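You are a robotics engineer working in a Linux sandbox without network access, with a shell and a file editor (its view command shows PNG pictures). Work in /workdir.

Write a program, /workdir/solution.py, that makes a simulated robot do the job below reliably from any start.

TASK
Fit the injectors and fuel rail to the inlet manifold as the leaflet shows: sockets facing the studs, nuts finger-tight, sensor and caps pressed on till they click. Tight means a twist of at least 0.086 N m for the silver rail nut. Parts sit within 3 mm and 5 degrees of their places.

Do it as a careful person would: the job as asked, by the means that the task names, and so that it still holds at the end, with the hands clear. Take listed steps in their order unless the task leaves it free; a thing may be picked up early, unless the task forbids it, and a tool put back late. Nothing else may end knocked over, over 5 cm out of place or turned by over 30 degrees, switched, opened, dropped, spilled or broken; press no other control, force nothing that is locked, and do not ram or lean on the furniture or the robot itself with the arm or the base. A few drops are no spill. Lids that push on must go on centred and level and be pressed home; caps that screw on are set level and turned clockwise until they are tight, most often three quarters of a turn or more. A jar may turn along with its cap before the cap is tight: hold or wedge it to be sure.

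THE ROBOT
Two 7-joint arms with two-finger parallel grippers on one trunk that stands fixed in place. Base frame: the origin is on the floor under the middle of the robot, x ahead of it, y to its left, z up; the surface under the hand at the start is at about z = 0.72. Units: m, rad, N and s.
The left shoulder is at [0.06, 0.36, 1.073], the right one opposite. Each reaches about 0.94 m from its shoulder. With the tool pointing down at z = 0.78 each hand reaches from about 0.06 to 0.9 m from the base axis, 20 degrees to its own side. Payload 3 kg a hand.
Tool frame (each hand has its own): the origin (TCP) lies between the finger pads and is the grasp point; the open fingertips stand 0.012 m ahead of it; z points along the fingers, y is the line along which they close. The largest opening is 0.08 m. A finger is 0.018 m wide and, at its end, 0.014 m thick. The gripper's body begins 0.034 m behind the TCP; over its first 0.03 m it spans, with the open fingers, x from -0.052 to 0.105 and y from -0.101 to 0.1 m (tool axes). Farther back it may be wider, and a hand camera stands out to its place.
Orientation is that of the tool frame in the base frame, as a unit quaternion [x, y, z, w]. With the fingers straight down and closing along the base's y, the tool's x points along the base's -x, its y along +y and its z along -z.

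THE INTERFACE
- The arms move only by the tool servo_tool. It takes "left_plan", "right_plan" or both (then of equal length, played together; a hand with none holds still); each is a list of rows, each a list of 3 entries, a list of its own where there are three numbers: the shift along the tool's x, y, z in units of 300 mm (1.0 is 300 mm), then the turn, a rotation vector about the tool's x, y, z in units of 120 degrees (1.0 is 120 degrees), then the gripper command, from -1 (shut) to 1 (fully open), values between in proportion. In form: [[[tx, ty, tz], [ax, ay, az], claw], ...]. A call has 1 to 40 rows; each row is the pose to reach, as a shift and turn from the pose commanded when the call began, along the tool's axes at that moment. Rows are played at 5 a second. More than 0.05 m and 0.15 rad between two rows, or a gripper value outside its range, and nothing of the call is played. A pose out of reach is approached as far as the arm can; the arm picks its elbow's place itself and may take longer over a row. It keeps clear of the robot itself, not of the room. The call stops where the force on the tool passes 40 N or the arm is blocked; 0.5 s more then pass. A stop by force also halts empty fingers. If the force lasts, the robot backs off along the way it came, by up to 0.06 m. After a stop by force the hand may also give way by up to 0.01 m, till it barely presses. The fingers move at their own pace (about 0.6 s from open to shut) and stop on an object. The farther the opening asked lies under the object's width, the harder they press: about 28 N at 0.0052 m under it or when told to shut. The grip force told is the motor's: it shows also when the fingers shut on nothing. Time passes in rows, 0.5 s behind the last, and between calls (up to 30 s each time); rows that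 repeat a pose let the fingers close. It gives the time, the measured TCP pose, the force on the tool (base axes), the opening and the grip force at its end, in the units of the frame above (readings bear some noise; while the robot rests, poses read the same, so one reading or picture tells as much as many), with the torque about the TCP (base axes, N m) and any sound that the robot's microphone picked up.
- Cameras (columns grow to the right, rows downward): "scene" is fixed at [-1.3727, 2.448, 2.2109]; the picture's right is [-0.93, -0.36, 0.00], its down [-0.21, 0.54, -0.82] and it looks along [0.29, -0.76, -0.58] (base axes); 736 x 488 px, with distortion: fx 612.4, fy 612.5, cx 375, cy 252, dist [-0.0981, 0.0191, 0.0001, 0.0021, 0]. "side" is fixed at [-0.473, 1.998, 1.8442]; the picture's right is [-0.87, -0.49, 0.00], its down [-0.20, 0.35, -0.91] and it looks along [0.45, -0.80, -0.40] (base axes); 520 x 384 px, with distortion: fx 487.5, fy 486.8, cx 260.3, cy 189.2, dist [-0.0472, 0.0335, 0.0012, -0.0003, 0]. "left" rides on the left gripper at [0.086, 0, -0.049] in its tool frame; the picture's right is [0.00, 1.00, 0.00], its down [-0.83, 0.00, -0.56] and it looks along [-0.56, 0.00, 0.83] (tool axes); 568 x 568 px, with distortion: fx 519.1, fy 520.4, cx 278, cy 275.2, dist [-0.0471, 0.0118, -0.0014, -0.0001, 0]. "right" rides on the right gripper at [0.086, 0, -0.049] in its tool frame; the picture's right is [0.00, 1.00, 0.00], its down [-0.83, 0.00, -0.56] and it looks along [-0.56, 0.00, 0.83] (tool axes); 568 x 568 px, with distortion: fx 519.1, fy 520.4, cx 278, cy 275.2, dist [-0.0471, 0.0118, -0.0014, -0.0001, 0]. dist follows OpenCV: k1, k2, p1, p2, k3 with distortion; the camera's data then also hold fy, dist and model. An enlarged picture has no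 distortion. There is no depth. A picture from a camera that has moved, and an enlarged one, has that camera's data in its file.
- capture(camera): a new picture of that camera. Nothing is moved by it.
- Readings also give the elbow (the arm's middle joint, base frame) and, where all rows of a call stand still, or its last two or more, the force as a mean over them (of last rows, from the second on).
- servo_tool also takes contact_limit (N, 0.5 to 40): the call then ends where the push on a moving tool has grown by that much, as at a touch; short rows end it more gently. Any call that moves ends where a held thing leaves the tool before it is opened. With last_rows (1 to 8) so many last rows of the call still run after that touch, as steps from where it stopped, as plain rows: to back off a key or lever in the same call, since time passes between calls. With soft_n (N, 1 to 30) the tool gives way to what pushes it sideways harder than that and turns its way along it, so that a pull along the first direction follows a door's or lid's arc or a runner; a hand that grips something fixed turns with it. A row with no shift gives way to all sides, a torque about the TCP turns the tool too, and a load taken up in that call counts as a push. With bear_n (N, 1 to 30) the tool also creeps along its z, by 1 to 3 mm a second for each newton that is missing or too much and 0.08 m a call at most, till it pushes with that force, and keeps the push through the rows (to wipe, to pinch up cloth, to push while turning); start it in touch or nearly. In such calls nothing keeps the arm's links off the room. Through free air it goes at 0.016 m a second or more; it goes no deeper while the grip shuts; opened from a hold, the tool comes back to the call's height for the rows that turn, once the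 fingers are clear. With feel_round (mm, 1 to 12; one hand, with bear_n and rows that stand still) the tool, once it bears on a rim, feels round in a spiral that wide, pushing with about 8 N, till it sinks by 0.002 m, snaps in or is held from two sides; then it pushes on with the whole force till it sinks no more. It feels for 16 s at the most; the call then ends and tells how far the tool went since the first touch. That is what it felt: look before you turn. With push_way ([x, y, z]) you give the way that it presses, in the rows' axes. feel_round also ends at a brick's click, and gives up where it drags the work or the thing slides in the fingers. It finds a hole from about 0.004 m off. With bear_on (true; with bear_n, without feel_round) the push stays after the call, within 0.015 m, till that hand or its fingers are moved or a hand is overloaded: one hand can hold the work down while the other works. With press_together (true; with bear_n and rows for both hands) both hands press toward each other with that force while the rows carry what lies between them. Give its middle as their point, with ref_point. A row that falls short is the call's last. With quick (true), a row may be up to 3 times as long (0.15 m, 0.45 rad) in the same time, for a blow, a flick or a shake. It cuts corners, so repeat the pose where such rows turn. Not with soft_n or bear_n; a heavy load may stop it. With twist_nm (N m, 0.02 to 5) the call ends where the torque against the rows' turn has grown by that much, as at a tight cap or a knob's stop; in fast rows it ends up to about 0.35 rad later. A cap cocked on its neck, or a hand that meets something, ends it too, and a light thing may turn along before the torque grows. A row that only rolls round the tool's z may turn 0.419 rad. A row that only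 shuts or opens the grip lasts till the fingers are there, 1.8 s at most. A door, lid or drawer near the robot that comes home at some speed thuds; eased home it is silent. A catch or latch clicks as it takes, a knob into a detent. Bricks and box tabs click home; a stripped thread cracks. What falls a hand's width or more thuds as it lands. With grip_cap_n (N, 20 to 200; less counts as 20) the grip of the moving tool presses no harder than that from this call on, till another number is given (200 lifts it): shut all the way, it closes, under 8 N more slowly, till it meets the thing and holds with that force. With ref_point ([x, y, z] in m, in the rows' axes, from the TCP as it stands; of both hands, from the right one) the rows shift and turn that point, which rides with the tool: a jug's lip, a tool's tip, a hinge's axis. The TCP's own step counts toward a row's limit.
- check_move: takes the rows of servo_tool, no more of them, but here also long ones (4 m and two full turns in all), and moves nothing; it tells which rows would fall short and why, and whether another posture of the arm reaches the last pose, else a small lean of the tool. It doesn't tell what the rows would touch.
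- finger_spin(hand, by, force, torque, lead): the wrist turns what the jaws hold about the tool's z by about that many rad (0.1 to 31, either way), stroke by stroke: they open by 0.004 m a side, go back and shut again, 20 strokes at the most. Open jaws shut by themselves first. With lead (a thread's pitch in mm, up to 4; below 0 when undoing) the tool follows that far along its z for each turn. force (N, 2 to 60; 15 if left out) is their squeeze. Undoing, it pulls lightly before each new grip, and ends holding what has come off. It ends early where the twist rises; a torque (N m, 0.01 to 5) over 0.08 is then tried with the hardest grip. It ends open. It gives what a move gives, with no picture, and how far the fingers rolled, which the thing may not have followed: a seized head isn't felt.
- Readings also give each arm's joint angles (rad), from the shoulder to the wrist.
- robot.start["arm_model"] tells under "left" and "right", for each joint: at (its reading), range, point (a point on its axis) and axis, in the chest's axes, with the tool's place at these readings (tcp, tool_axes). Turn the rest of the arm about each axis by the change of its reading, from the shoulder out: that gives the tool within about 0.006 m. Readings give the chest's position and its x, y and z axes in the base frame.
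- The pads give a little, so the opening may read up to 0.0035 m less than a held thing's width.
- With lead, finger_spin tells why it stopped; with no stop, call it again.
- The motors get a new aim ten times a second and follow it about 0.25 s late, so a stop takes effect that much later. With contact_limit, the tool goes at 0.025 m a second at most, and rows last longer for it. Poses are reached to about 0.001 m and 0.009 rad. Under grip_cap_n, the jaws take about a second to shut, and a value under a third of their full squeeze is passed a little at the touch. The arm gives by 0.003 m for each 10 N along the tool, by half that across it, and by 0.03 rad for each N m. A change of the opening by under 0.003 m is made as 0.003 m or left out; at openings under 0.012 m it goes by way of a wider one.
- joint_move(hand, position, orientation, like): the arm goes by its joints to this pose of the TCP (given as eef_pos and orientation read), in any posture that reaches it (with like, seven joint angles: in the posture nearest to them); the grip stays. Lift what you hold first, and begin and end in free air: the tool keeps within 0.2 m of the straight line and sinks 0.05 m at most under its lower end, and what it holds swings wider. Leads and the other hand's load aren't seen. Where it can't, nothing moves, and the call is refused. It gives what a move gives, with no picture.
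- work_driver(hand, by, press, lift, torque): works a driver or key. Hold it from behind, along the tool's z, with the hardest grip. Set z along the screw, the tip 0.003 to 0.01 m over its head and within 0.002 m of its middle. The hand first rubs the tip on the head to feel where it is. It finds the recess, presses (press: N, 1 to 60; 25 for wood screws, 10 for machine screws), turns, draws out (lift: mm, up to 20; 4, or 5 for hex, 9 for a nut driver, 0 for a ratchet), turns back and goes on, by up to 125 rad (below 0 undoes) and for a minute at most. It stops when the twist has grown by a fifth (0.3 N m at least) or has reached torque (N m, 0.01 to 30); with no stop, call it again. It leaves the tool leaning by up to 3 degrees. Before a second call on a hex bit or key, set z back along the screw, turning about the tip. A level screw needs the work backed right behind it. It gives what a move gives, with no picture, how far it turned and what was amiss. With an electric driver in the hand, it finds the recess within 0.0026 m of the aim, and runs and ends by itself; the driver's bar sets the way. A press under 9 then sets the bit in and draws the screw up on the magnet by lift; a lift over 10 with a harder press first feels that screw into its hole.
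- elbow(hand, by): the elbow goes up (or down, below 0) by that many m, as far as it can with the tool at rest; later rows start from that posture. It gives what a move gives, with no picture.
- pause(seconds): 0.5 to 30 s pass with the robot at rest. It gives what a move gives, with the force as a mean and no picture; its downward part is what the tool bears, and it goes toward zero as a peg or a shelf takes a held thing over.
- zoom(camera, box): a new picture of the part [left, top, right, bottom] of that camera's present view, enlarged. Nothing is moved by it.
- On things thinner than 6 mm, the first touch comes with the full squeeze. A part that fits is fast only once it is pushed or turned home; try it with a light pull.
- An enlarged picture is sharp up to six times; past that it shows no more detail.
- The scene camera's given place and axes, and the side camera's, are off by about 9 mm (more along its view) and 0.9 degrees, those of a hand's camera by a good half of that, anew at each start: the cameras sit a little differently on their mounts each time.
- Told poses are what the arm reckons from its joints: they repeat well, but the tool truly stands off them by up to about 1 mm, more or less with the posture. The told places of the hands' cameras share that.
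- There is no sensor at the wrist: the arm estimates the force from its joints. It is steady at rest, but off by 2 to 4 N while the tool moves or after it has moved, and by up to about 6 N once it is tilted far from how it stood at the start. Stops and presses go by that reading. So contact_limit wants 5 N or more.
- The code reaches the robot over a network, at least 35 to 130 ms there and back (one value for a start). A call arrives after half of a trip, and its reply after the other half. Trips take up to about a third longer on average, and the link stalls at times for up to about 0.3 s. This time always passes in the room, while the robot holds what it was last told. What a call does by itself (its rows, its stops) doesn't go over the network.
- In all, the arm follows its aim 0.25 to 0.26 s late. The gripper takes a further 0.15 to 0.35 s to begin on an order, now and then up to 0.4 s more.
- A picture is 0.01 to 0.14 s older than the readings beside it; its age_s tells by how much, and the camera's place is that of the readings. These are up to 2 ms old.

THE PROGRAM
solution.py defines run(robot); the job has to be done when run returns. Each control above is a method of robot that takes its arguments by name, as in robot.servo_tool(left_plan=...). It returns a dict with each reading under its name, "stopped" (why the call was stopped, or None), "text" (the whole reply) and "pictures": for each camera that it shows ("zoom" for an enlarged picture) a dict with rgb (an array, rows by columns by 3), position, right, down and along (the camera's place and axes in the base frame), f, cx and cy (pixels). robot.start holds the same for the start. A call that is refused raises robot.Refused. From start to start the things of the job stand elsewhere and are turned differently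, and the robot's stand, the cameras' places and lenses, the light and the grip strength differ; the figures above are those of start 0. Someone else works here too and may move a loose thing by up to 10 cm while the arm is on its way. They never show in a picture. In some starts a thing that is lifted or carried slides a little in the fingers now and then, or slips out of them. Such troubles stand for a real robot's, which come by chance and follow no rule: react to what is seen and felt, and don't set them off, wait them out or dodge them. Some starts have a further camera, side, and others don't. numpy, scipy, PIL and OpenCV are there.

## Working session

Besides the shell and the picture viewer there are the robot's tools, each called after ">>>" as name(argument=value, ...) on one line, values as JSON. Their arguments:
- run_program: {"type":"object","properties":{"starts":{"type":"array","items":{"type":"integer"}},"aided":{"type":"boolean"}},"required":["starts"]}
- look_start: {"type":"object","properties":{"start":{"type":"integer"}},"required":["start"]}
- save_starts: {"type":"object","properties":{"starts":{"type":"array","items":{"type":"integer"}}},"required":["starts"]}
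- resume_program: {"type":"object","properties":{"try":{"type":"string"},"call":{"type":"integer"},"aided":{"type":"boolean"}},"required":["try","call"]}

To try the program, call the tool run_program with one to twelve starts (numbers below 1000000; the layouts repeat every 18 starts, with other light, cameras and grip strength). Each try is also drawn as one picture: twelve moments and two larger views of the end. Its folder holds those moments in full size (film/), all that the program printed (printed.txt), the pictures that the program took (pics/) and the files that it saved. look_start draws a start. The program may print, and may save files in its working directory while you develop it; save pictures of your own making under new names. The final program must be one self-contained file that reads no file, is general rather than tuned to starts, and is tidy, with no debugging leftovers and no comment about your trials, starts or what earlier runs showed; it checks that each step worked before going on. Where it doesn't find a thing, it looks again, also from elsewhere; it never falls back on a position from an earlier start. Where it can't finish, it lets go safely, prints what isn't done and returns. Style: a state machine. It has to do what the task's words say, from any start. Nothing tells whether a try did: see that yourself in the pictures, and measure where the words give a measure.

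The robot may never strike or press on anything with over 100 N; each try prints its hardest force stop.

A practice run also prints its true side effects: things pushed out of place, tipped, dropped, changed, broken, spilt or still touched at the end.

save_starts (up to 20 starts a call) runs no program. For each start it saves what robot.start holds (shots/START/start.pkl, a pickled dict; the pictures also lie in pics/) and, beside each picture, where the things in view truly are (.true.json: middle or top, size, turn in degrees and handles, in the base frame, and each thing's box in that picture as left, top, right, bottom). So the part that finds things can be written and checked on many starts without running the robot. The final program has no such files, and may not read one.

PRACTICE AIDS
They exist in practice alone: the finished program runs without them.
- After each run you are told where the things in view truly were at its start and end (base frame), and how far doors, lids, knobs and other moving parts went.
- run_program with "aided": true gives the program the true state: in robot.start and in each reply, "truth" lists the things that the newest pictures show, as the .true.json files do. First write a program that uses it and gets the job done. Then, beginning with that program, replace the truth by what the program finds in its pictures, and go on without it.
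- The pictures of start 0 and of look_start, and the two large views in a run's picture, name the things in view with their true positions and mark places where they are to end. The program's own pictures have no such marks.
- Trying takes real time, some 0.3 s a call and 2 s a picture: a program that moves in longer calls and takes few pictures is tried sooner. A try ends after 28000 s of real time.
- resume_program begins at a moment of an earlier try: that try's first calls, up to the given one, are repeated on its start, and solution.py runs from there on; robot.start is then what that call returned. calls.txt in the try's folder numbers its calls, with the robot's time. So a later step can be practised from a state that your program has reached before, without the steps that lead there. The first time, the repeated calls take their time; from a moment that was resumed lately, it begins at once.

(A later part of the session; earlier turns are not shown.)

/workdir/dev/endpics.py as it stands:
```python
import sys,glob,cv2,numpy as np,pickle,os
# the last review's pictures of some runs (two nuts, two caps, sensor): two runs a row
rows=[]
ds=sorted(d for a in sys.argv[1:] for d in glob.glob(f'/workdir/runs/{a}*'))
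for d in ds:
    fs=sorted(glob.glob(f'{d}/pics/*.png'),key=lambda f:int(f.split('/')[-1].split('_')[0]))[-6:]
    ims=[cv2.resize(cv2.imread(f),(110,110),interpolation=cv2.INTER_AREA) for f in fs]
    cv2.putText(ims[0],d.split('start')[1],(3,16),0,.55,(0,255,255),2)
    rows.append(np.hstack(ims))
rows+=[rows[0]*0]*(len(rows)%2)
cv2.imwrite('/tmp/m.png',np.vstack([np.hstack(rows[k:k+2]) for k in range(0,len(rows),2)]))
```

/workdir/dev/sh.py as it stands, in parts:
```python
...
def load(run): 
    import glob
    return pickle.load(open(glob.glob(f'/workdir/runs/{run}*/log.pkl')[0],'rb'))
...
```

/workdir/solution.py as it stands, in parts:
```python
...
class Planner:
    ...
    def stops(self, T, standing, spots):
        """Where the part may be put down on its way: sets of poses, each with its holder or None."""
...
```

>>> run_program(starts=[208,209,210,211,212,213,214,215,216,217,218,219])

```text
start 208: the program ran to its end; ended at 1078 s after 427 calls; force stops 0; side effects: none; picture: runs/043_start208/film.png
truly, at the start (base frame, m): injector seal middle [0.711, 0.133, 0.726], turned 138.0 degrees; fuel injector middle [0.559, 0.266, 0.728], turned 174.0 degrees; injector seal middle [0.723, 0.188, 0.726], turned -75.0 degrees; fuel injector middle [0.67, 0.503, 0.728], turned -179.0 degrees; injector seal middle [0.716, 0.262, 0.726], turned -150.0 degrees; fuel injector middle [0.609, 0.183, 0.728], turned -87.0 degrees; rail spacer middle [0.515, -0.272, 0.735], turned 108.0 degrees; rail spacer middle [0.433, -0.126, 0.735], turned -142.0 degrees; fuel rail middle [0.608, -0.249, 0.74], turned -90.0 degrees; silver rail nut middle [0.769, -0.266, 0.725], turned -43.0 degrees; silver rail nut middle [0.749, -0.211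, 0.725], turned 170.0 degrees; air sensor middle [0.435, 0.115, 0.731], turned -51.0 degrees; yellow vacuum cap middle [0.452, -0.182, 0.728], turned -93.0 degrees; red valve cap middle [0.433, 0.236, 0.728], turned 162.0 degrees
truly, at the end (base frame, m): injector seal middle [0.578, 0.109, 0.782], turned 145.0 degrees; fuel injector middle [0.571, 0.03, 0.804], turned -90.0 degrees; injector seal middle [0.578, -0.048, 0.782], turned -90.0 degrees; fuel injector middle [0.571, 0.109, 0.804], turned -90.0 degrees; injector seal middle [0.578, 0.03, 0.782], turned -142.0 degrees; fuel injector middle [0.572, -0.048, 0.804], turned -89.0 degrees; rail spacer middle [0.538, 0.069, 0.843], turned 113.0 degrees; rail spacer middle [0.537, -0.009, 0.843], turned -146.0 degrees; fuel rail middle [0.558, 0.041, 0.854], turned -90.0 degrees; silver rail nut middle [0.538, 0.069, 0.868], turned -45.0 degrees; silver rail nut middle [0.538, -0.009, 0.868], turned -180.0 degrees; air sensor middle [0.646, 0.09, 0.802], turned -90.0 degrees; yellow vacuum cap middle [0.653, -0.03, 0.801], turned -120.0 degrees; red valve cap middle [0.578, -0.058, 0.871], turned 162.0 degrees
Trouble in carry: stopped in row 30 (left hand): the held thing left the tool; the commanded pose is now the measured one
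The job is done.

start 209: the program ran to its end; ended at 1270 s after 503 calls; force stops 0; side effects: none; picture: runs/043_start209/film.png
truly, at the start (base frame, m): injector seal middle [0.538, 0.447, 0.726], turned -53.0 degrees; fuel injector middle [0.607, 0.172, 0.756], turned 32.0 degrees; injector seal middle [0.429, 0.603, 0.726], turned 34.0 degrees; fuel injector middle [0.71, 0.437, 0.728], turned -112.0 degrees; injector seal middle [0.526, 0.562, 0.726], turned -87.0 degrees; fuel injector middle [0.462, 0.317, 0.728], turned -111.0 degrees; rail spacer middle [0.473, 0.026, 0.735], turned -147.0 degrees; rail spacer middle [0.637, -0.201, 0.735], turned 86.0 degrees; fuel rail middle [0.485, -0.307, 0.74], turned -20.0 degrees; silver rail nut middle [0.485, 0.159, 0.725], turned -25.0 degrees; silver rail nut middle [0.647, -0.067, 0.725], turned 0.0 degrees; air sensor middle [0.495, 0.39, 0.731], turned -71.0 degrees; yellow vacuum cap middle [0.683, -0.174, 0.728], turned -12.0 degrees; red valve cap middle [0.694, 0.302, 0.728], turned -32.0 degrees
truly, at the end (base frame, m): injector seal middle [0.578, 0.208, 0.782], turned -85.0 degrees; fuel injector middle [0.571, 0.052, 0.804], turned -90.0 degrees; injector seal middle [0.578, 0.13, 0.782], turned -37.0 degrees; fuel injector middle [0.571, 0.208, 0.804], turned -90.0 degrees; injector seal middle [0.578, 0.052, 0.782], turned 115.0 degrees; fuel injector middle [0.571, 0.13, 0.804], turned -90.0 degrees; fuel rail middle [0.559, 0.141, 0.854], turned -90.0 degrees; air sensor middle [0.646, 0.19, 0.802], turned -89.0 degrees; red valve cap middle [0.578, 0.042, 0.871], turned -42.0 degrees
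Trouble in carry: stopped in row 10 (left hand): the held thing left the tool; the commanded pose is now the measured one
Trouble in carry: stopped in row 33 (left hand): the held thing left the tool; the commanded pose is now the measured one
The job is done.

start 210: the program ran to its end; ended at 1074 s after 401 calls; force stops 0; side effects: none; picture: runs/043_start210/film.png
truly, at the start (base frame, m): injector seal middle [0.716, 0.496, 0.726], turned 94.0 degrees; fuel injector middle [0.668, 0.288, 0.729], turned -60.0 degrees; injector seal middle [0.751, 0.186, 0.726], turned 48.0 degrees; fuel injector middle [0.806, 0.55, 0.728], turned 175.0 degrees; injector seal middle [0.492, 0.532, 0.726], turned 145.0 degrees; fuel injector middle [0.5, 0.202, 0.728], turned -22.0 degrees; rail spacer middle [0.501, -0.231, 0.735], turned 44.0 degrees; rail spacer middle [0.459, 0.094, 0.735], turned 63.0 degrees; fuel rail middle [0.73, -0.27, 0.74], turned 91.0 degrees; silver rail nut middle [0.718, -0.049, 0.725], turned -172.0 degrees; silver rail nut middle [0.645, -0.193, 0.725], turned 109.0 degrees; air sensor middle [0.564, 0.333, 0.731], turned 151.0 degrees; yellow vacuum cap middle [0.435, 0.035, 0.728], turned 146.0 degrees; red valve cap middle [0.563, 0.388, 0.728], turned 178.0 degrees
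truly, at the end (base frame, m): injector seal middle [0.628, 0.052, 0.782], turned 15.0 degrees; fuel injector middle [0.621, 0.052, 0.804], turned -91.0 degrees; injector seal middle [0.628, 0.208, 0.782], turned 61.0 degrees; fuel injector middle [0.622, 0.208, 0.804], turned -90.0 degrees; injector seal middle [0.628, 0.13, 0.782], turned 154.0 degrees; fuel injector middle [0.621, 0.13, 0.804], turned -90.0 degrees; rail spacer middle [0.588, 0.169, 0.843], turned 53.0 degrees; rail spacer middle [0.587, 0.091, 0.843], turned 60.0 degrees; fuel rail middle [0.609, 0.141, 0.854], turned -91.0 degrees; silver rail nut middle [0.588, 0.169, 0.868], turned -132.0 degrees; silver rail nut middle [0.588, 0.091, 0.868], turned 75.0 degrees; air sensor middle [0.696, 0.19, 0.802], turned -90.0 degrees; yellow vacuum cap middle [0.703, 0.07, 0.801], turned 132.0 degrees; red valve cap middle [0.627, 0.041, 0.871], turned 164.0 degrees
The job is done.

start 211: the program ran to its end; ended at 1126 s after 433 calls; force stops 0; side effects: none; picture: runs/043_start211/film.png
truly, at the start (base frame, m): injector seal middle [0.434, 0.448, 0.726], turned 19.0 degrees; fuel injector middle [0.688, 0.6, 0.728], turned -89.0 degrees; injector seal middle [0.658, 0.354, 0.726], turned -168.0 degrees; fuel injector middle [0.48, 0.597, 0.728], turned 47.0 degrees; injector seal middle [0.386, 0.336, 0.726], turned -147.0 degrees; fuel injector middle [0.465, 0.137, 0.728], turned 62.0 degrees; rail spacer middle [0.626, -0.037, 0.735], turned 7.0 degrees; rail spacer middle [0.417, 0.062, 0.735], turned -46.0 degrees; fuel rail middle [0.743, -0.267, 0.74], turned 5.0 degrees; silver rail nut middle [0.459, -0.229, 0.725], turned -9.0 degrees; silver rail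 nut middle [0.795, -0.152, 0.725], turned 125.0 degrees; air sensor middle [0.557, 0.405, 0.731], turned 113.0 degrees; yellow vacuum cap middle [0.5, -0.154, 0.728], turned -114.0 degrees; red valve cap middle [0.696, 0.38, 0.728], turned 14.0 degrees
truly, at the end (base frame, m): injector seal middle [0.578, 0.208, 0.782], turned 30.0 degrees; fuel injector middle [0.571, 0.13, 0.804], turned -90.0 degrees; injector seal middle [0.578, 0.052, 0.782], turned -144.0 degrees; fuel injector middle [0.571, 0.208, 0.804], turned -91.0 degrees; fuel injector middle [0.571, 0.052, 0.804], turned -90.0 degrees; rail spacer middle [0.538, 0.169, 0.843], turned 17.0 degrees; rail spacer middle [0.538, 0.091, 0.843], turned -40.0 degrees; fuel rail middle [0.558, 0.141, 0.854], turned -90.0 degrees; air sensor middle [0.646, 0.19, 0.802], turned -90.0 degrees; red valve cap middle [0.578, 0.042, 0.871], turned 2.0 degrees
The seal is not home yet
The job is done.

start 212: the program ran to its end; ended at 1280 s after 520 calls; force stops 0; side effects: none; picture: runs/043_start212/film.png
truly, at the start (base frame, m): injector seal middle [0.449, 0.33, 0.726], turned 163.0 degrees; fuel injector middle [0.667, 0.285, 0.728], turned -84.0 degrees; injector seal middle [0.683, 0.583, 0.726], turned 42.0 degrees; fuel injector middle [0.493, 0.261, 0.728], turned 82.0 degrees; injector seal middle [0.885, 0.451, 0.726], turned -50.0 degrees; fuel injector middle [0.487, 0.095, 0.728], turned 40.0 degrees; rail spacer middle [0.634, -0.091, 0.735], turned -41.0 degrees; rail spacer middle [0.765, 0.056, 0.735], turned -114.0 degrees; fuel rail middle [0.755, -0.198, 0.74], turned 108.0 degrees; silver rail nut middle [0.66, -0.329, 0.725], turned 151.0 degrees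; air sensor middle [0.807, 0.552, 0.731], turned -34.0 degrees
truly, at the end (base frame, m): injector seal middle [0.628, 0.13, 0.782], turned 154.0 degrees; fuel injector middle [0.621, 0.052, 0.804], turned -90.0 degrees; injector seal middle [0.628, 0.052, 0.782], turned -38.0 degrees; fuel injector middle [0.621, 0.13, 0.804], turned -90.0 degrees; injector seal middle [0.628, 0.208, 0.782], turned -149.0 degrees; fuel injector middle [0.621, 0.208, 0.804], turned -90.0 degrees; rail spacer middle [0.587, 0.092, 0.843], turned -33.0 degrees; rail spacer middle [0.588, 0.169, 0.843], turned -114.0 degrees; fuel rail middle [0.609, 0.141, 0.854], turned -90.0 degrees; air sensor middle [0.696, 0.19, 0.802], turned -89.0 degrees
Trouble in carry: stopped in row 11 (left hand): the held thing left the tool; the commanded pose is now the measured one
Trouble in carry: stopped in row 12 (right hand): the held thing left the tool; the commanded pose is now the measured one
Trouble in carry: stopped in row 15 (left hand): the held thing left the tool; the commanded pose is now the measured one
Trouble in carry: the air sensor has slipped out
The job is done.

start 213: the program ran to its end; ended at 1057 s after 409 calls; force stops 0; side effects: none; picture: runs/043_start213/film.png
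truly, at the start (base frame, m): injector seal middle [0.702, 0.323, 0.726], turned 0.0 degrees; fuel injector middle [0.551, 0.327, 0.728], turned -66.0 degrees; injector seal middle [0.473, -0.096, 0.726], turned -70.0 degrees; fuel injector middle [0.818, 0.282, 0.728], turned -65.0 degrees; injector seal middle [0.607, 0.008, 0.726], turned -32.0 degrees; fuel injector middle [0.791, -0.089, 0.728], turned -85.0 degrees; rail spacer middle [0.516, -0.235, 0.735], turned -117.0 degrees; rail spacer middle [0.497, -0.414, 0.735], turned 129.0 degrees; fuel rail middle [0.699, -0.521, 0.74], turned -179.0 degrees; silver rail nut middle [0.583, -0.373, 0.725], turned -111.0 degrees; silver rail nut middle [0.694, -0.387, 0.725], turned 68.0 degrees; air sensor middle [0.755, 0.165, 0.731], turned -10.0 degrees; yellow vacuum cap middle [0.64, -0.395, 0.728], turned -173.0 degrees; red valve cap middle [0.578, 0.049, 0.728], turned 167.0 degrees
truly, at the end (base frame, m): injector seal middle [0.628, -0.092, 0.782], turned 3.0 degrees; fuel injector middle [0.622, -0.092, 0.804], turned -90.0 degrees; fuel injector middle [0.621, -0.17, 0.804], turned -90.0 degrees; injector seal middle [0.628, -0.17, 0.782], turned -17.0 degrees; fuel injector middle [0.622, -0.248, 0.804], turned -90.0 degrees; fuel rail middle [0.608, -0.159, 0.854], turned -90.0 degrees; silver rail nut middle [0.588, -0.131, 0.868], turned -91.0 degrees; silver rail nut middle [0.588, -0.209, 0.868], turned 60.0 degrees; air sensor middle [0.696, -0.11, 0.802], turned -90.0 degrees; yellow vacuum cap middle [0.703, -0.23, 0.801], turned -151.0 degrees; red valve cap middle [0.628, -0.258, 0.871], turned 162.0 degrees
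The job is done.

start 214: the program ran to its end; ended at 1049 s after 397 calls; force stops 0; side effects: none; picture: runs/043_start214/film.png
truly, at the start (base frame, m): injector seal middle [0.516, 0.035, 0.726], turned -66.0 degrees; fuel injector middle [0.681, 0.604, 0.728], turned -1.0 degrees; injector seal middle [0.791, 0.427, 0.726], turned 145.0 degrees; fuel injector middle [0.553, 0.412, 0.728], turned 96.0 degrees; injector seal middle [0.585, 0.357, 0.726], turned -157.0 degrees; fuel injector middle [0.557, 0.51, 0.728], turned 59.0 degrees; rail spacer middle [0.383, 0.026, 0.735], turned 137.0 degrees; rail spacer middle [0.67, -0.359, 0.735], turned -120.0 degrees; fuel rail middle [0.719, -0.213, 0.74], turned -97.0 degrees; silver rail nut middle [0.52, -0.05, 0.725], turned 99.0 degrees; silver rail nut middle [0.457, -0.036, 0.725], turned -126.0 degrees; air sensor middle [0.754, 0.489, 0.731], turned -136.0 degrees; yellow vacuum cap middle [0.571, -0.145, 0.728], turned -74.0 degrees; red valve cap middle [0.535, 0.089, 0.728], turned 57.0 degrees
truly, at the end (base frame, m): fuel injector middle [0.622, 0.08, 0.804], turned -91.0 degrees; injector seal middle [0.628, 0.158, 0.782], turned 78.0 degrees; fuel injector middle [0.622, 0.158, 0.804], turned -90.0 degrees; injector seal middle [0.628, 0.08, 0.782], turned -156.0 degrees; fuel injector middle [0.622, 0.002, 0.804], turned -91.0 degrees; fuel rail middle [0.609, 0.092, 0.854], turned -90.0 degrees; silver rail nut middle [0.588, 0.119, 0.868], turned 89.0 degrees; silver rail nut middle [0.588, 0.041, 0.868], turned -136.0 degrees; air sensor middle [0.696, 0.14, 0.802], turned -89.0 degrees; yellow vacuum cap middle [0.703, 0.02, 0.801], turned -83.0 degrees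; red valve cap middle [0.628, -0.007, 0.871], turned 48.0 degrees
Trouble in pick: the grip on the injector is wrong
The job is done.

start 215: the program ran to its end; ended at 1189 s after 432 calls; force stops 0; side effects: none; picture: runs/043_start215/film.png
truly, at the start (base frame, m): injector seal middle [0.745, 0.308, 0.726], turned -35.0 degrees; fuel injector middle [0.746, 0.411, 0.728], turned -33.0 degrees; injector seal middle [0.525, 0.375, 0.726], turned 175.0 degrees; fuel injector middle [0.574, 0.012, 0.734], turned 98.0 degrees; fuel injector middle [0.7, 0.118, 0.728], turned 65.0 degrees; rail spacer middle [0.726, -0.062, 0.735], turned 133.0 degrees; fuel rail middle [0.615, -0.316, 0.74], turned -101.0 degrees; silver rail nut middle [0.756, -0.113, 0.725], turned 37.0 degrees; air sensor middle [0.477, 0.185, 0.731], turned -72.0 degrees; red valve cap middle [0.714, 0.19, 0.728], turned -118.0 degrees
truly, at the end (base frame, m): injector seal middle [0.578, -0.098, 0.782], turned -105.0 degrees; fuel injector middle [0.572, 0.058, 0.804], turned -91.0 degrees; injector seal middle [0.578, -0.02, 0.782], turned -166.0 degrees; fuel injector middle [0.571, -0.02, 0.804], turned -90.0 degrees; injector seal middle [0.578, 0.058, 0.782], turned -165.0 degrees; fuel injector middle [0.571, -0.098, 0.804], turned -89.0 degrees; fuel rail middle [0.558, -0.008, 0.854], turned -90.0 degrees; air sensor middle [0.646, 0.04, 0.802], turned -89.0 degrees; red valve cap middle [0.578, -0.107, 0.871], turned -123.0 degrees
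The job is done.

start 216: the program ran to its end; ended at 1114 s after 422 calls; force stops 0; side effects: none; picture: runs/043_start216/film.png
truly, at the start (base frame, m): injector seal middle [0.521, 0.003, 0.726], turned 56.0 degrees; fuel injector middle [0.542, 0.215, 0.728], turned -161.0 degrees; injector seal middle [0.612, 0.563, 0.726], turned 165.0 degrees; fuel injector middle [0.663, 0.281, 0.728], turned 92.0 degrees; injector seal middle [0.423, 0.3, 0.726], turned 91.0 degrees; fuel injector middle [0.474, 0.226, 0.728], turned 131.0 degrees; rail spacer middle [0.522, -0.167, 0.735], turned 5.0 degrees; rail spacer middle [0.481, -0.231, 0.735], turned -103.0 degrees; fuel rail middle [0.627, -0.32, 0.74], turned -6.0 degrees; silver rail nut middle [0.601, -0.237, 0.725], turned -116.0 degrees; silver rail nut middle [0.809, -0.075, 0.725], turned 62.0 degrees; air sensor middle [0.768, 0.495, 0.731], turned 157.0 degrees; yellow vacuum cap middle [0.651, -0.14, 0.728], turned -18.0 degrees; red valve cap middle [0.782, 0.242, 0.728], turned -90.0 degrees; leaflet middle [0.935, 0.247, 0.853], turned -86.0 degrees
truly, at the end (base frame, m): injector seal middle [0.628, 0.053, 0.782], turned 47.0 degrees; fuel injector middle [0.621, 0.052, 0.804], turned -90.0 degrees; injector seal middle [0.628, 0.13, 0.782], turned 165.0 degrees; fuel injector middle [0.621, 0.13, 0.804], turned -90.0 degrees; injector seal middle [0.628, 0.209, 0.782], turned 98.0 degrees; fuel injector middle [0.621, 0.208, 0.804], turned -90.0 degrees; rail spacer middle [0.588, 0.091, 0.843], turned 0.0 degrees; rail spacer middle [0.588, 0.169, 0.843], turned -100.0 degrees; fuel rail middle [0.608, 0.142, 0.854], turned -90.0 degrees; silver rail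 nut middle [0.588, 0.091, 0.868], turned -121.0 degrees; silver rail nut middle [0.588, 0.169, 0.868], turned -18.0 degrees; air sensor middle [0.696, 0.19, 0.802], turned -90.0 degrees; yellow vacuum cap middle [0.703, 0.07, 0.801], turned -54.0 degrees; red valve cap middle [0.628, 0.043, 0.871], turned -110.0 degrees
The job is done.

start 217: the program ran to its end; ended at 1119 s after 428 calls; force stops 0; side effects: none; picture: runs/043_start217/film.png
truly, at the start (base frame, m): injector seal middle [0.734, 0.302, 0.726], turned 134.0 degrees; fuel injector middle [0.478, 0.269, 0.728], turned -31.0 degrees; injector seal middle [0.769, 0.23, 0.726], turned 174.0 degrees; fuel injector middle [0.732, 0.143, 0.728], turned 41.0 degrees; injector seal middle [0.441, 0.184, 0.726], turned -57.0 degrees; fuel injector middle [0.409, 0.107, 0.728], turned -75.0 degrees; rail spacer middle [0.54, -0.415, 0.735], turned -35.0 degrees; rail spacer middle [0.49, 0.057, 0.735], turned -137.0 degrees; fuel rail middle [0.673, -0.227, 0.74], turned 131.0 degrees; silver rail nut middle [0.537, -0.35, 0.725], turned 153.0 degrees; air sensor middle [0.397, 0.343, 0.731], turned 21.0 degrees; yellow vacuum cap middle [0.609, -0.431, 0.728], turned -168.0 degrees; red valve cap middle [0.531, 0.186, 0.728], turned -86.0 degrees; leaflet middle [0.903, 0.039, 0.853], turned -88.0 degrees
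truly, at the end (base frame, m): injector seal middle [0.578, -0.098, 0.782], turned 80.0 degrees; fuel injector middle [0.571, -0.02, 0.804], turned -87.0 degrees; injector seal middle [0.578, -0.02, 0.782], turned -179.0 degrees; fuel injector middle [0.571, -0.098, 0.804], turned -90.0 degrees; fuel injector middle [0.572, 0.058, 0.804], turned -89.0 degrees; rail spacer middle [0.537, 0.02, 0.843], turned -28.0 degrees; rail spacer middle [0.538, -0.059, 0.843], turned -121.0 degrees; fuel rail middle [0.558, -0.008, 0.854], turned -90.0 degrees; silver rail nut middle [0.538, 0.019, 0.868], turned 150.0 degrees; silver rail nut middle [0.538, -0.059, 0.868], turned -45.0 degrees; air sensor middle [0.646, 0.04, 0.802], turned -90.0 degrees; yellow vacuum cap middle [0.653, -0.08, 0.801], turned 141.0 degrees; red valve cap middle [0.578, -0.107, 0.871], turned -95.0 degrees
Trouble in carry: stopped in row 11 (left hand): the held thing left the tool; the commanded pose is now the measured one
The job is done.

start 218: the program ran to its end; ended at 1047 s after 403 calls; force stops 0; side effects: none; picture: runs/043_start218/film.png
truly, at the start (base frame, m): injector seal middle [0.768, 0.545, 0.726], turned -72.0 degrees; fuel injector middle [0.78, 0.466, 0.728], turned 173.0 degrees; injector seal middle [0.86, 0.291, 0.726], turned 86.0 degrees; fuel injector middle [0.554, 0.274, 0.728], turned -58.0 degrees; injector seal middle [0.822, 0.4, 0.726], turned 149.0 degrees; fuel injector middle [0.545, 0.17, 0.728], turned -33.0 degrees; rail spacer middle [0.562, 0.067, 0.735], turned 128.0 degrees; rail spacer middle [0.568, -0.012, 0.735], turned -4.0 degrees; fuel rail middle [0.779, -0.155, 0.74], turned -106.0 degrees; silver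 rail nut middle [0.751, -0.434, 0.725], turned -61.0 degrees; silver rail nut middle [0.512, -0.021, 0.725], turned 42.0 degrees; air sensor middle [0.614, 0.426, 0.731], turned 134.0 degrees; yellow vacuum cap middle [0.668, -0.285, 0.728], turned -54.0 degrees; red valve cap middle [0.657, 0.399, 0.728], turned 61.0 degrees
truly, at the end (base frame, m): injector seal middle [0.678, 0.08, 0.782], turned -58.0 degrees; fuel injector middle [0.671, 0.002, 0.804], turned -90.0 degrees; injector seal middle [0.678, 0.158, 0.782], turned 0.0 degrees; fuel injector middle [0.671, 0.08, 0.804], turned -90.0 degrees; injector seal middle [0.678, 0.002, 0.782], turned 78.0 degrees; fuel injector middle [0.671, 0.158, 0.804], turned -90.0 degrees; rail spacer middle [0.638, 0.119, 0.843], turned 127.0 degrees; rail spacer middle [0.638, 0.041, 0.843], turned -11.0 degrees; fuel rail middle [0.658, 0.091, 0.854], turned -90.0 degrees; air sensor middle [0.746, 0.14, 0.802], turned -90.0 degrees; red valve cap middle [0.677, -0.008, 0.871], turned 45.0 degrees
The job is done.

start 219: the program ran to its end; ended at 1069 s after 410 calls; force stops 0; side effects: none; picture: runs/043_start219/film.png
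truly, at the start (base frame, m): fuel injector middle [0.451, 0.308, 0.728], turned -15.0 degrees; injector seal middle [0.674, 0.313, 0.726], turned 12.0 degrees; fuel injector middle [0.732, 0.321, 0.728], turned 33.0 degrees; injector seal middle [0.712, 0.42, 0.726], turned -113.0 degrees; fuel injector middle [0.465, 0.197, 0.728], turned -164.0 degrees; rail spacer middle [0.576, -0.161, 0.735], turned 30.0 degrees; rail spacer middle [0.724, 0.168, 0.735], turned -23.0 degrees; fuel rail middle [0.741, -0.119, 0.74], turned 94.0 degrees; silver rail nut middle [0.666, -0.195, 0.725], turned -78.0 degrees; silver rail nut middle [0.664, -0.093, 0.725], turned 61.0 degrees; air sensor middle [0.543, 0.278, 0.731], turned 17.0 degrees; yellow vacuum cap middle [0.579, -0.279, 0.728], turned -20.0 degrees; red valve cap middle [0.736, 0.542, 0.728], turned -22.0 degrees
truly, at the end (base frame, m): fuel injector middle [0.571, 0.002, 0.804], turned -89.0 degrees; injector seal middle [0.578, 0.002, 0.782], turned -30.0 degrees; fuel injector middle [0.571, 0.08, 0.804], turned -90.0 degrees; injector seal middle [0.578, 0.08, 0.782], turned -99.0 degrees; fuel injector middle [0.571, 0.158, 0.804], turned -90.0 degrees; rail spacer middle [0.538, 0.119, 0.843], turned -36.0 degrees; fuel rail middle [0.559, 0.092, 0.854], turned -90.0 degrees; air sensor middle [0.646, 0.14, 0.802], turned -90.0 degrees; red valve cap middle [0.578, -0.007, 0.871], turned -48.0 degrees
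The job is done.
```

```bash
cd /workdir
md5sum solution.py runs/043_start208/solution.py; cat > dev/endpics2.py <<'E'
import sys,glob,cv2,numpy as np
ims=[]
for d in sorted(glob.glob(f'/workdir/runs/{sys.argv[1]}*')):
    fs=sorted(glob.glob(f'{d}/pics/*.png'),key=lambda f:int(f.split('/')[-1].split('_')[0]))[-14:]
    # the widest close view of the last review
    import json
    f=min(fs,key=lambda f:json.load(open(f[:-4]+'.json'))['f']-1e-3*int(f.split('/')[-1].split('_')[0]))
    im=cv2.resize(cv2.imread(f)[40:440,60:460],(330,330),interpolation=cv2.INTER_AREA); cv2.putText(im,d.split('start')[1],(3,16),0,.55,(0,255,255),2); ims.append(im)
ims+=[ims[0]*0]*(-len(ims)%4)
cv2.imwrite('/tmp/m2.png',np.vstack([np.hstack(ims[k:k+4]) for k in range(0,len(ims),4)]))
E
./py dev/endpics.py 043; ./py dev/endpics2.py 043
```

```text
b06b857d27db9f1159bf9a229f87c28d  solution.py
b06b857d27db9f1159bf9a229f87c28d  runs/043_start208/solution.py
```

View /tmp/m.png

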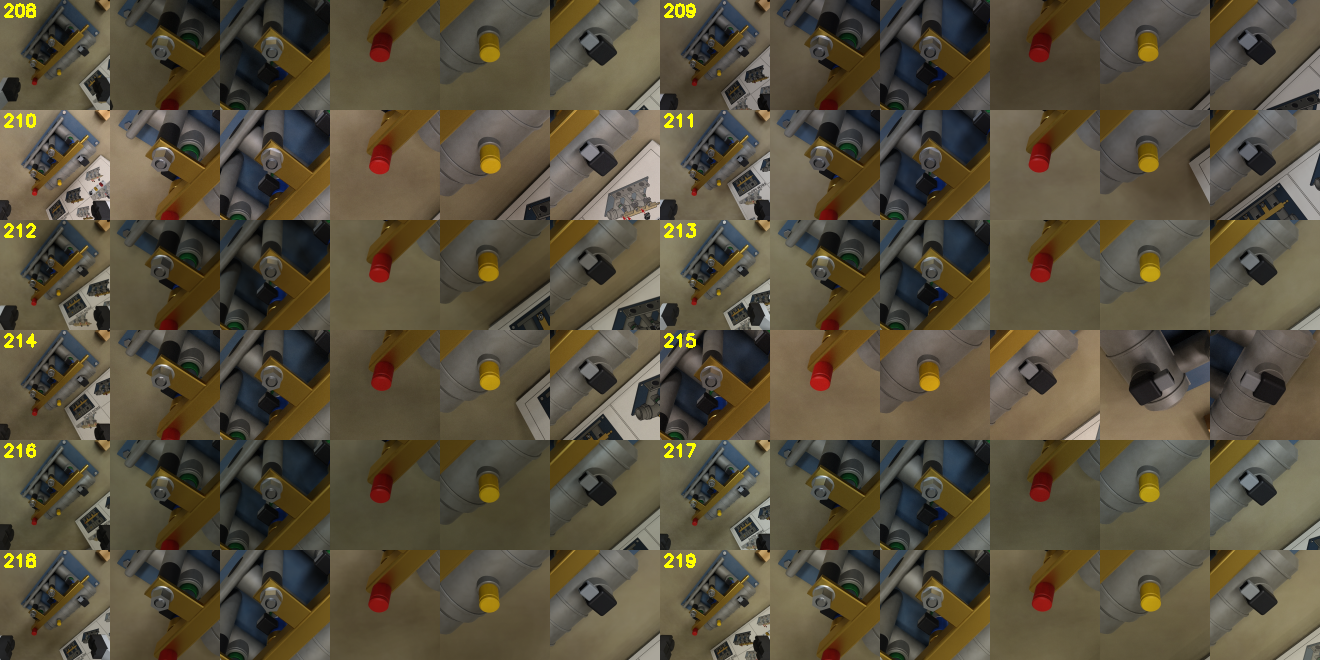

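View /tmp/m2.png

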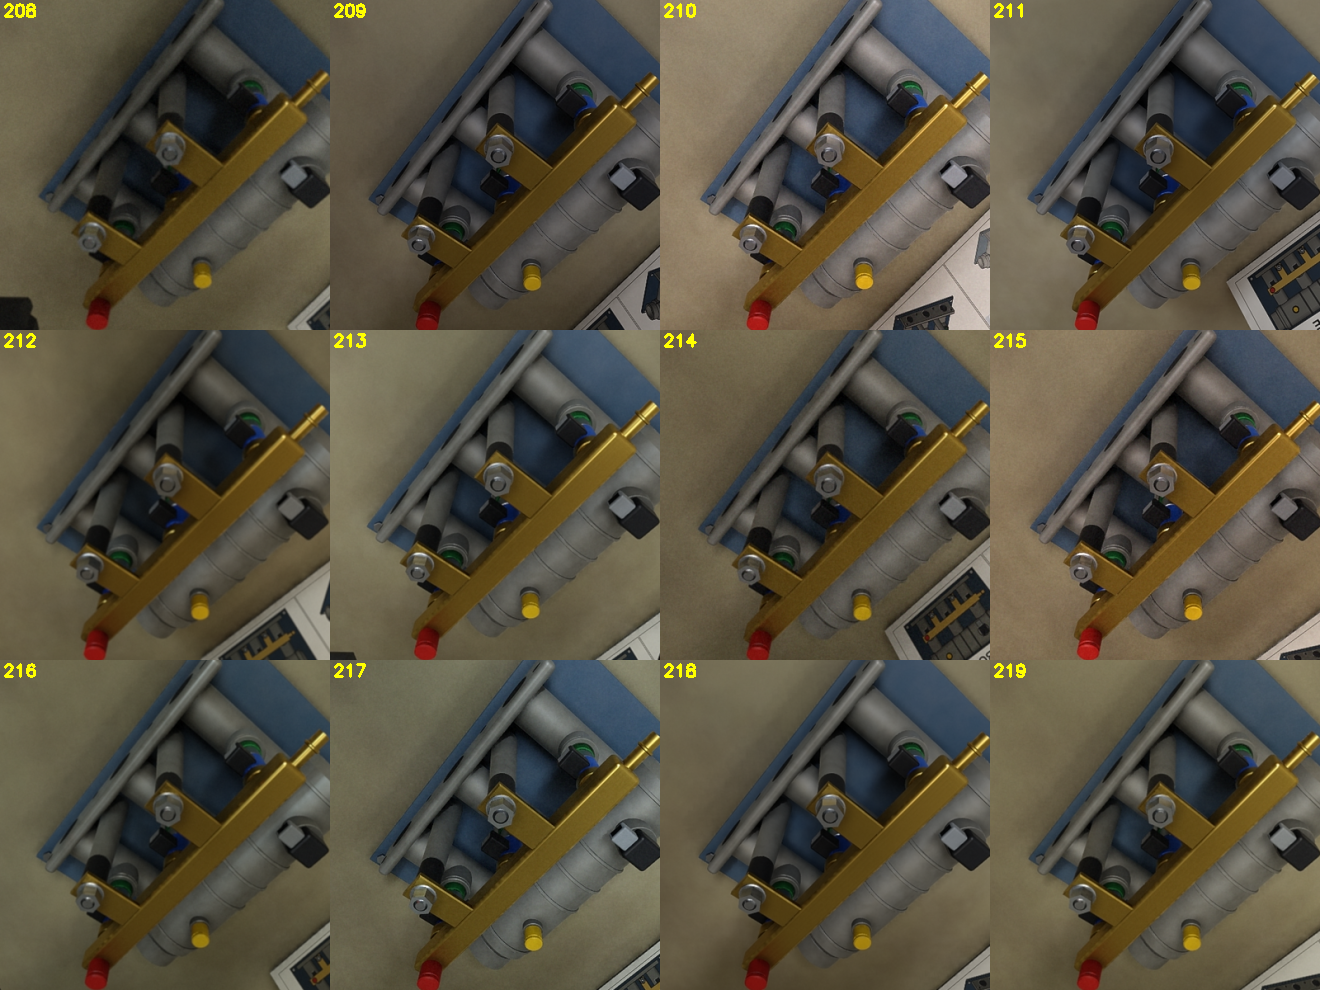

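>>> run_program(starts=[220,221,222,223,224,225])

```text
start 220: the program ran to its end; ended at 1044 s after 393 calls; force stops 0; side effects: none; picture: runs/044_start220/film.png
truly, at the start (base frame, m): injector seal middle [0.503, 0.64, 0.726], turned -172.0 degrees; fuel injector middle [0.361, 0.405, 0.728], turned -176.0 degrees; injector seal middle [0.504, 0.547, 0.726], turned -74.0 degrees; fuel injector middle [0.588, 0.335, 0.728], turned -90.0 degrees; injector seal middle [0.73, 0.463, 0.726], turned -143.0 degrees; fuel injector middle [0.435, 0.199, 0.728], turned 2.0 degrees; rail spacer middle [0.668, 0.016, 0.735], turned -82.0 degrees; rail spacer middle [0.473, -0.002, 0.735], turned 48.0 degrees; fuel rail middle [0.724, -0.177, 0.74], turned 75.0 degrees; silver rail nut middle [0.566, -0.085, 0.725], turned 177.0 degrees; silver rail nut middle [0.508, -0.166, 0.725], turned -168.0 degrees; air sensor middle [0.369, 0.288, 0.731], turned 157.0 degrees; yellow vacuum cap middle [0.608, -0.294, 0.728], turned -26.0 degrees; red valve cap middle [0.444, 0.543, 0.728], turned -14.0 degrees
truly, at the end (base frame, m): fuel injector middle [0.571, 0.102, 0.804], turned -90.0 degrees; injector seal middle [0.578, 0.102, 0.782], turned -91.0 degrees; fuel injector middle [0.571, 0.18, 0.804], turned -90.0 degrees; injector seal middle [0.578, 0.258, 0.782], turned 172.0 degrees; fuel injector middle [0.571, 0.258, 0.804], turned -91.0 degrees; rail spacer middle [0.538, 0.22, 0.843], turned -70.0 degrees; rail spacer middle [0.538, 0.141, 0.843], turned 32.0 degrees; fuel rail middle [0.558, 0.191, 0.854], turned -90.0 degrees; silver rail nut middle [0.538, 0.141, 0.868], turned 166.0 degrees; silver rail nut middle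 [0.538, 0.219, 0.868], turned -165.0 degrees; air sensor middle [0.646, 0.24, 0.802], turned -89.0 degrees; yellow vacuum cap middle [0.653, 0.12, 0.801], turned -54.0 degrees; red valve cap middle [0.578, 0.092, 0.871], turned -22.0 degrees
Trouble in carry: stopped in row 13 (left hand): the held thing left the tool; the commanded pose is now the measured one
The job is done.

start 221: the program ran to its end; ended at 1075 s after 428 calls; force stops 0; side effects: none; picture: runs/044_start221/film.png
truly, at the start (base frame, m): injector seal middle [0.828, 0.177, 0.726], turned 98.0 degrees; fuel injector middle [0.513, 0.403, 0.728], turned -137.0 degrees; injector seal middle [0.514, 0.284, 0.726], turned -176.0 degrees; fuel injector middle [0.898, 0.329, 0.728], turned 29.0 degrees; injector seal middle [0.593, 0.152, 0.726], turned 168.0 degrees; fuel injector middle [0.52, 0.064, 0.728], turned 13.0 degrees; rail spacer middle [0.763, -0.186, 0.735], turned -48.0 degrees; rail spacer middle [0.755, -0.247, 0.735], turned 109.0 degrees; fuel rail middle [0.692, -0.303, 0.74], turned -89.0 degrees; silver rail nut middle [0.828, -0.356, 0.725], turned -174.0 degrees; silver rail nut middle [0.598, -0.203, 0.725], turned -32.0 degrees; air sensor middle [0.627, 0.35, 0.731], turned 63.0 degrees; yellow vacuum cap middle [0.497, -0.267, 0.728], turned -165.0 degrees; red valve cap middle [0.655, 0.187, 0.728], turned -107.0 degrees
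truly, at the end (base frame, m): injector seal middle [0.678, -0.02, 0.782], turned 102.0 degrees; fuel injector middle [0.671, -0.02, 0.804], turned -90.0 degrees; fuel injector middle [0.671, 0.058, 0.804], turned -90.0 degrees; injector seal middle [0.678, -0.098, 0.782], turned -180.0 degrees; fuel injector middle [0.671, -0.098, 0.804], turned -89.0 degrees; rail spacer middle [0.638, 0.019, 0.843], turned -36.0 degrees; rail spacer middle [0.638, -0.058, 0.843], turned 127.0 degrees; fuel rail middle [0.659, -0.009, 0.854], turned -90.0 degrees; silver rail nut middle [0.638, 0.019, 0.868], turned 166.0 degrees; silver rail nut middle [0.638, -0.059, 0.868], turned -45.0 degrees; air sensor middle [0.746, 0.04, 0.802], turned -90.0 degrees; yellow vacuum cap middle [0.753, -0.08, 0.801], turned -173.0 degrees; red valve cap middle [0.679, -0.108, 0.871], turned -104.0 degrees
Trouble in carry: stopped in row 22 (left hand): the held thing left the tool; the commanded pose is now the measured one
Trouble in pick: the injector has fallen back
The job is done.

start 222: the program ran to its end; ended at 1064 s after 409 calls; force stops 0; side effects: none; picture: runs/044_start222/film.png
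truly, at the start (base frame, m): injector seal middle [0.612, 0.368, 0.726], turned -71.0 degrees; fuel injector middle [0.673, 0.473, 0.748], turned 165.0 degrees; injector seal middle [0.576, 0.291, 0.726], turned 41.0 degrees; fuel injector middle [0.406, 0.455, 0.728], turned -56.0 degrees; injector seal middle [0.572, 0.246, 0.726], turned -16.0 degrees; fuel injector middle [0.601, 0.607, 0.728], turned -74.0 degrees; rail spacer middle [0.444, 0.072, 0.735], turned -63.0 degrees; rail spacer middle [0.414, -0.227, 0.735], turned 146.0 degrees; fuel rail middle [0.646, -0.202, 0.74], turned -88.0 degrees; silver rail nut middle [0.562, -0.311, 0.725], turned 125.0 degrees; air sensor middle [0.587, 0.504, 0.731], turned -174.0 degrees; yellow vacuum cap middle [0.731, -0.111, 0.728], turned 169.0 degrees
truly, at the end (base frame, m): injector seal middle [0.628, 0.002, 0.782], turned -91.0 degrees; fuel injector middle [0.621, 0.08, 0.804], turned -90.0 degrees; injector seal middle [0.628, 0.08, 0.782], turned 8.0 degrees; fuel injector middle [0.621, 0.002, 0.804], turned -90.0 degrees; injector seal middle [0.628, 0.158, 0.782], turned 56.0 degrees; fuel injector middle [0.621, 0.158, 0.804], turned -90.0 degrees; rail spacer middle [0.587, 0.041, 0.843], turned -54.0 degrees; rail spacer middle [0.587, 0.119, 0.843], turned 145.0 degrees; fuel rail middle [0.608, 0.091, 0.854], turned -90.0 degrees; air sensor middle [0.696, 0.14, 0.802], turned -90.0 degrees
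Trouble in carry: stopped in row 15 (left hand): the held thing left the tool; the commanded pose is now the measured one
The job is done.

start 223: the program ran to its end; ended at 1072 s after 400 calls; force stops 0; side effects: none; picture: runs/044_start223/film.png
truly, at the start (base frame, m): fuel injector middle [0.658, 0.191, 0.728], turned -81.0 degrees; injector seal middle [0.64, 0.522, 0.726], turned 14.0 degrees; fuel injector middle [0.553, 0.406, 0.728], turned 9.0 degrees; fuel injector middle [0.608, -0.092, 0.734], turned -57.0 degrees; rail spacer middle [0.555, 0.193, 0.735], turned -131.0 degrees; fuel rail middle [0.6, -0.238, 0.74], turned 146.0 degrees; silver rail nut middle [0.758, -0.221, 0.725], turned -113.0 degrees; silver rail nut middle [0.652, -0.411, 0.725], turned 63.0 degrees; air sensor middle [0.743, 0.377, 0.731], turned 117.0 degrees; yellow vacuum cap middle [0.482, -0.016, 0.728], turned 114.0 degrees
truly, at the end (base frame, m): fuel injector middle [0.621, -0.048, 0.804], turned -89.0 degrees; injector seal middle [0.628, 0.108, 0.782], turned 29.0 degrees; fuel injector middle [0.621, 0.108, 0.804], turned -90.0 degrees; rail spacer middle [0.588, 0.068, 0.843], turned -129.0 degrees; fuel rail middle [0.608, 0.041, 0.854], turned -90.0 degrees; air sensor middle [0.696, 0.09, 0.802], turned -90.0 degrees
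Trouble in pick: the fingers have met something
The job is done.

start 224: the program ran to its end; ended at 1011 s after 387 calls; force stops 0; side effects: none; picture: runs/044_start224/film.png
truly, at the start (base frame, m): fuel injector middle [0.747, 0.491, 0.728], turned 19.0 degrees; fuel injector middle [0.405, 0.075, 0.728], turned -139.0 degrees; injector seal middle [0.538, 0.252, 0.726], turned -64.0 degrees; fuel injector middle [0.798, 0.38, 0.728], turned -29.0 degrees; rail spacer middle [0.727, -0.196, 0.735], turned 57.0 degrees; fuel rail middle [0.557, -0.178, 0.74], turned -103.0 degrees; silver rail nut middle [0.655, -0.331, 0.725], turned 121.0 degrees; air sensor middle [0.41, 0.387, 0.731], turned -93.0 degrees; red valve cap middle [0.502, 0.315, 0.728], turned -154.0 degrees; leaflet middle [0.872, 0.026, 0.853], turned -87.0 degrees
truly, at the end (base frame, m): fuel injector middle [0.571, 0.158, 0.804], turned -90.0 degrees; injector seal middle [0.578, 0.08, 0.782], turned -71.0 degrees; fuel injector middle [0.571, 0.08, 0.804], turned -90.0 degrees; fuel rail middle [0.558, 0.092, 0.854], turned -90.0 degrees; air sensor middle [0.646, 0.14, 0.802], turned -91.0 degrees; red valve cap middle [0.578, -0.007, 0.871], turned -154.0 degrees
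The job is done.

start 225: the program ran to its end; ended at 1162 s after 448 calls; force stops 0; side effects: none; picture: runs/044_start225/film.png
truly, at the start (base frame, m): injector seal middle [0.573, 0.269, 0.726], turned 64.0 degrees; fuel injector middle [0.753, 0.318, 0.728], turned 7.0 degrees; fuel injector middle [0.66, 0.103, 0.728], turned -53.0 degrees; injector seal middle [0.474, 0.369, 0.726], turned -27.0 degrees; fuel injector middle [0.515, 0.169, 0.728], turned -150.0 degrees; rail spacer middle [0.502, -0.097, 0.735], turned -167.0 degrees; rail spacer middle [0.687, -0.246, 0.735], turned 142.0 degrees; fuel rail middle [0.678, -0.553, 0.74], turned -11.0 degrees; silver rail nut middle [0.395, -0.307, 0.725], turned -70.0 degrees; silver rail nut middle [0.597, -0.408, 0.725], turned -89.0 degrees; air sensor middle [0.792, 0.146, 0.731], turned -19.0 degrees; yellow vacuum cap middle [0.543, -0.279, 0.728], turned 106.0 degrees; red valve cap middle [0.57, 0.198, 0.728], turned 113.0 degrees
truly, at the end (base frame, m): injector seal middle [0.628, -0.148, 0.782], turned 42.0 degrees; fuel injector middle [0.621, -0.148, 0.804], turned -91.0 degrees; fuel injector middle [0.621, -0.07, 0.804], turned -90.0 degrees; injector seal middle [0.628, 0.008, 0.782], turned -151.0 degrees; fuel injector middle [0.622, 0.008, 0.804], turned -90.0 degrees; rail spacer middle [0.588, -0.109, 0.843], turned -171.0 degrees; rail spacer middle [0.588, -0.031, 0.843], turned 156.0 degrees; fuel rail middle [0.608, -0.059, 0.854], turned -90.0 degrees; silver rail nut middle [0.588, -0.031, 0.868], turned -60.0 degrees; silver rail nut middle [0.588, -0.109, 0.868], turned -46.0 degrees; air sensor middle [0.696, -0.01, 0.802], turned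 -90.0 degrees; yellow vacuum cap middle [0.703, -0.13, 0.801], turned 119.0 degrees; red valve cap middle [0.629, -0.158, 0.871], turned 107.0 degrees
Trouble in pick: the seal has fallen back
Trouble in carry: stopped in row 5 (left hand): the held thing left the tool; the commanded pose is now the measured one
Trouble in carry: the injector has slipped out
The injector is not home yet
The job is done.
```

```bash
cd /workdir && md5sum solution.py && ./py dev/endpics.py 044 && ./py dev/endpics2.py 044 && ls -la /tmp/m.png /tmp/m2.png
```

```text
b06b857d27db9f1159bf9a229f87c28d  solution.py
-rw-r--r-- 1 agent agent 640099 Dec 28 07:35 /tmp/m.png
-rw-r--r-- 1 agent agent 955007 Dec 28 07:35 /tmp/m2.png
```

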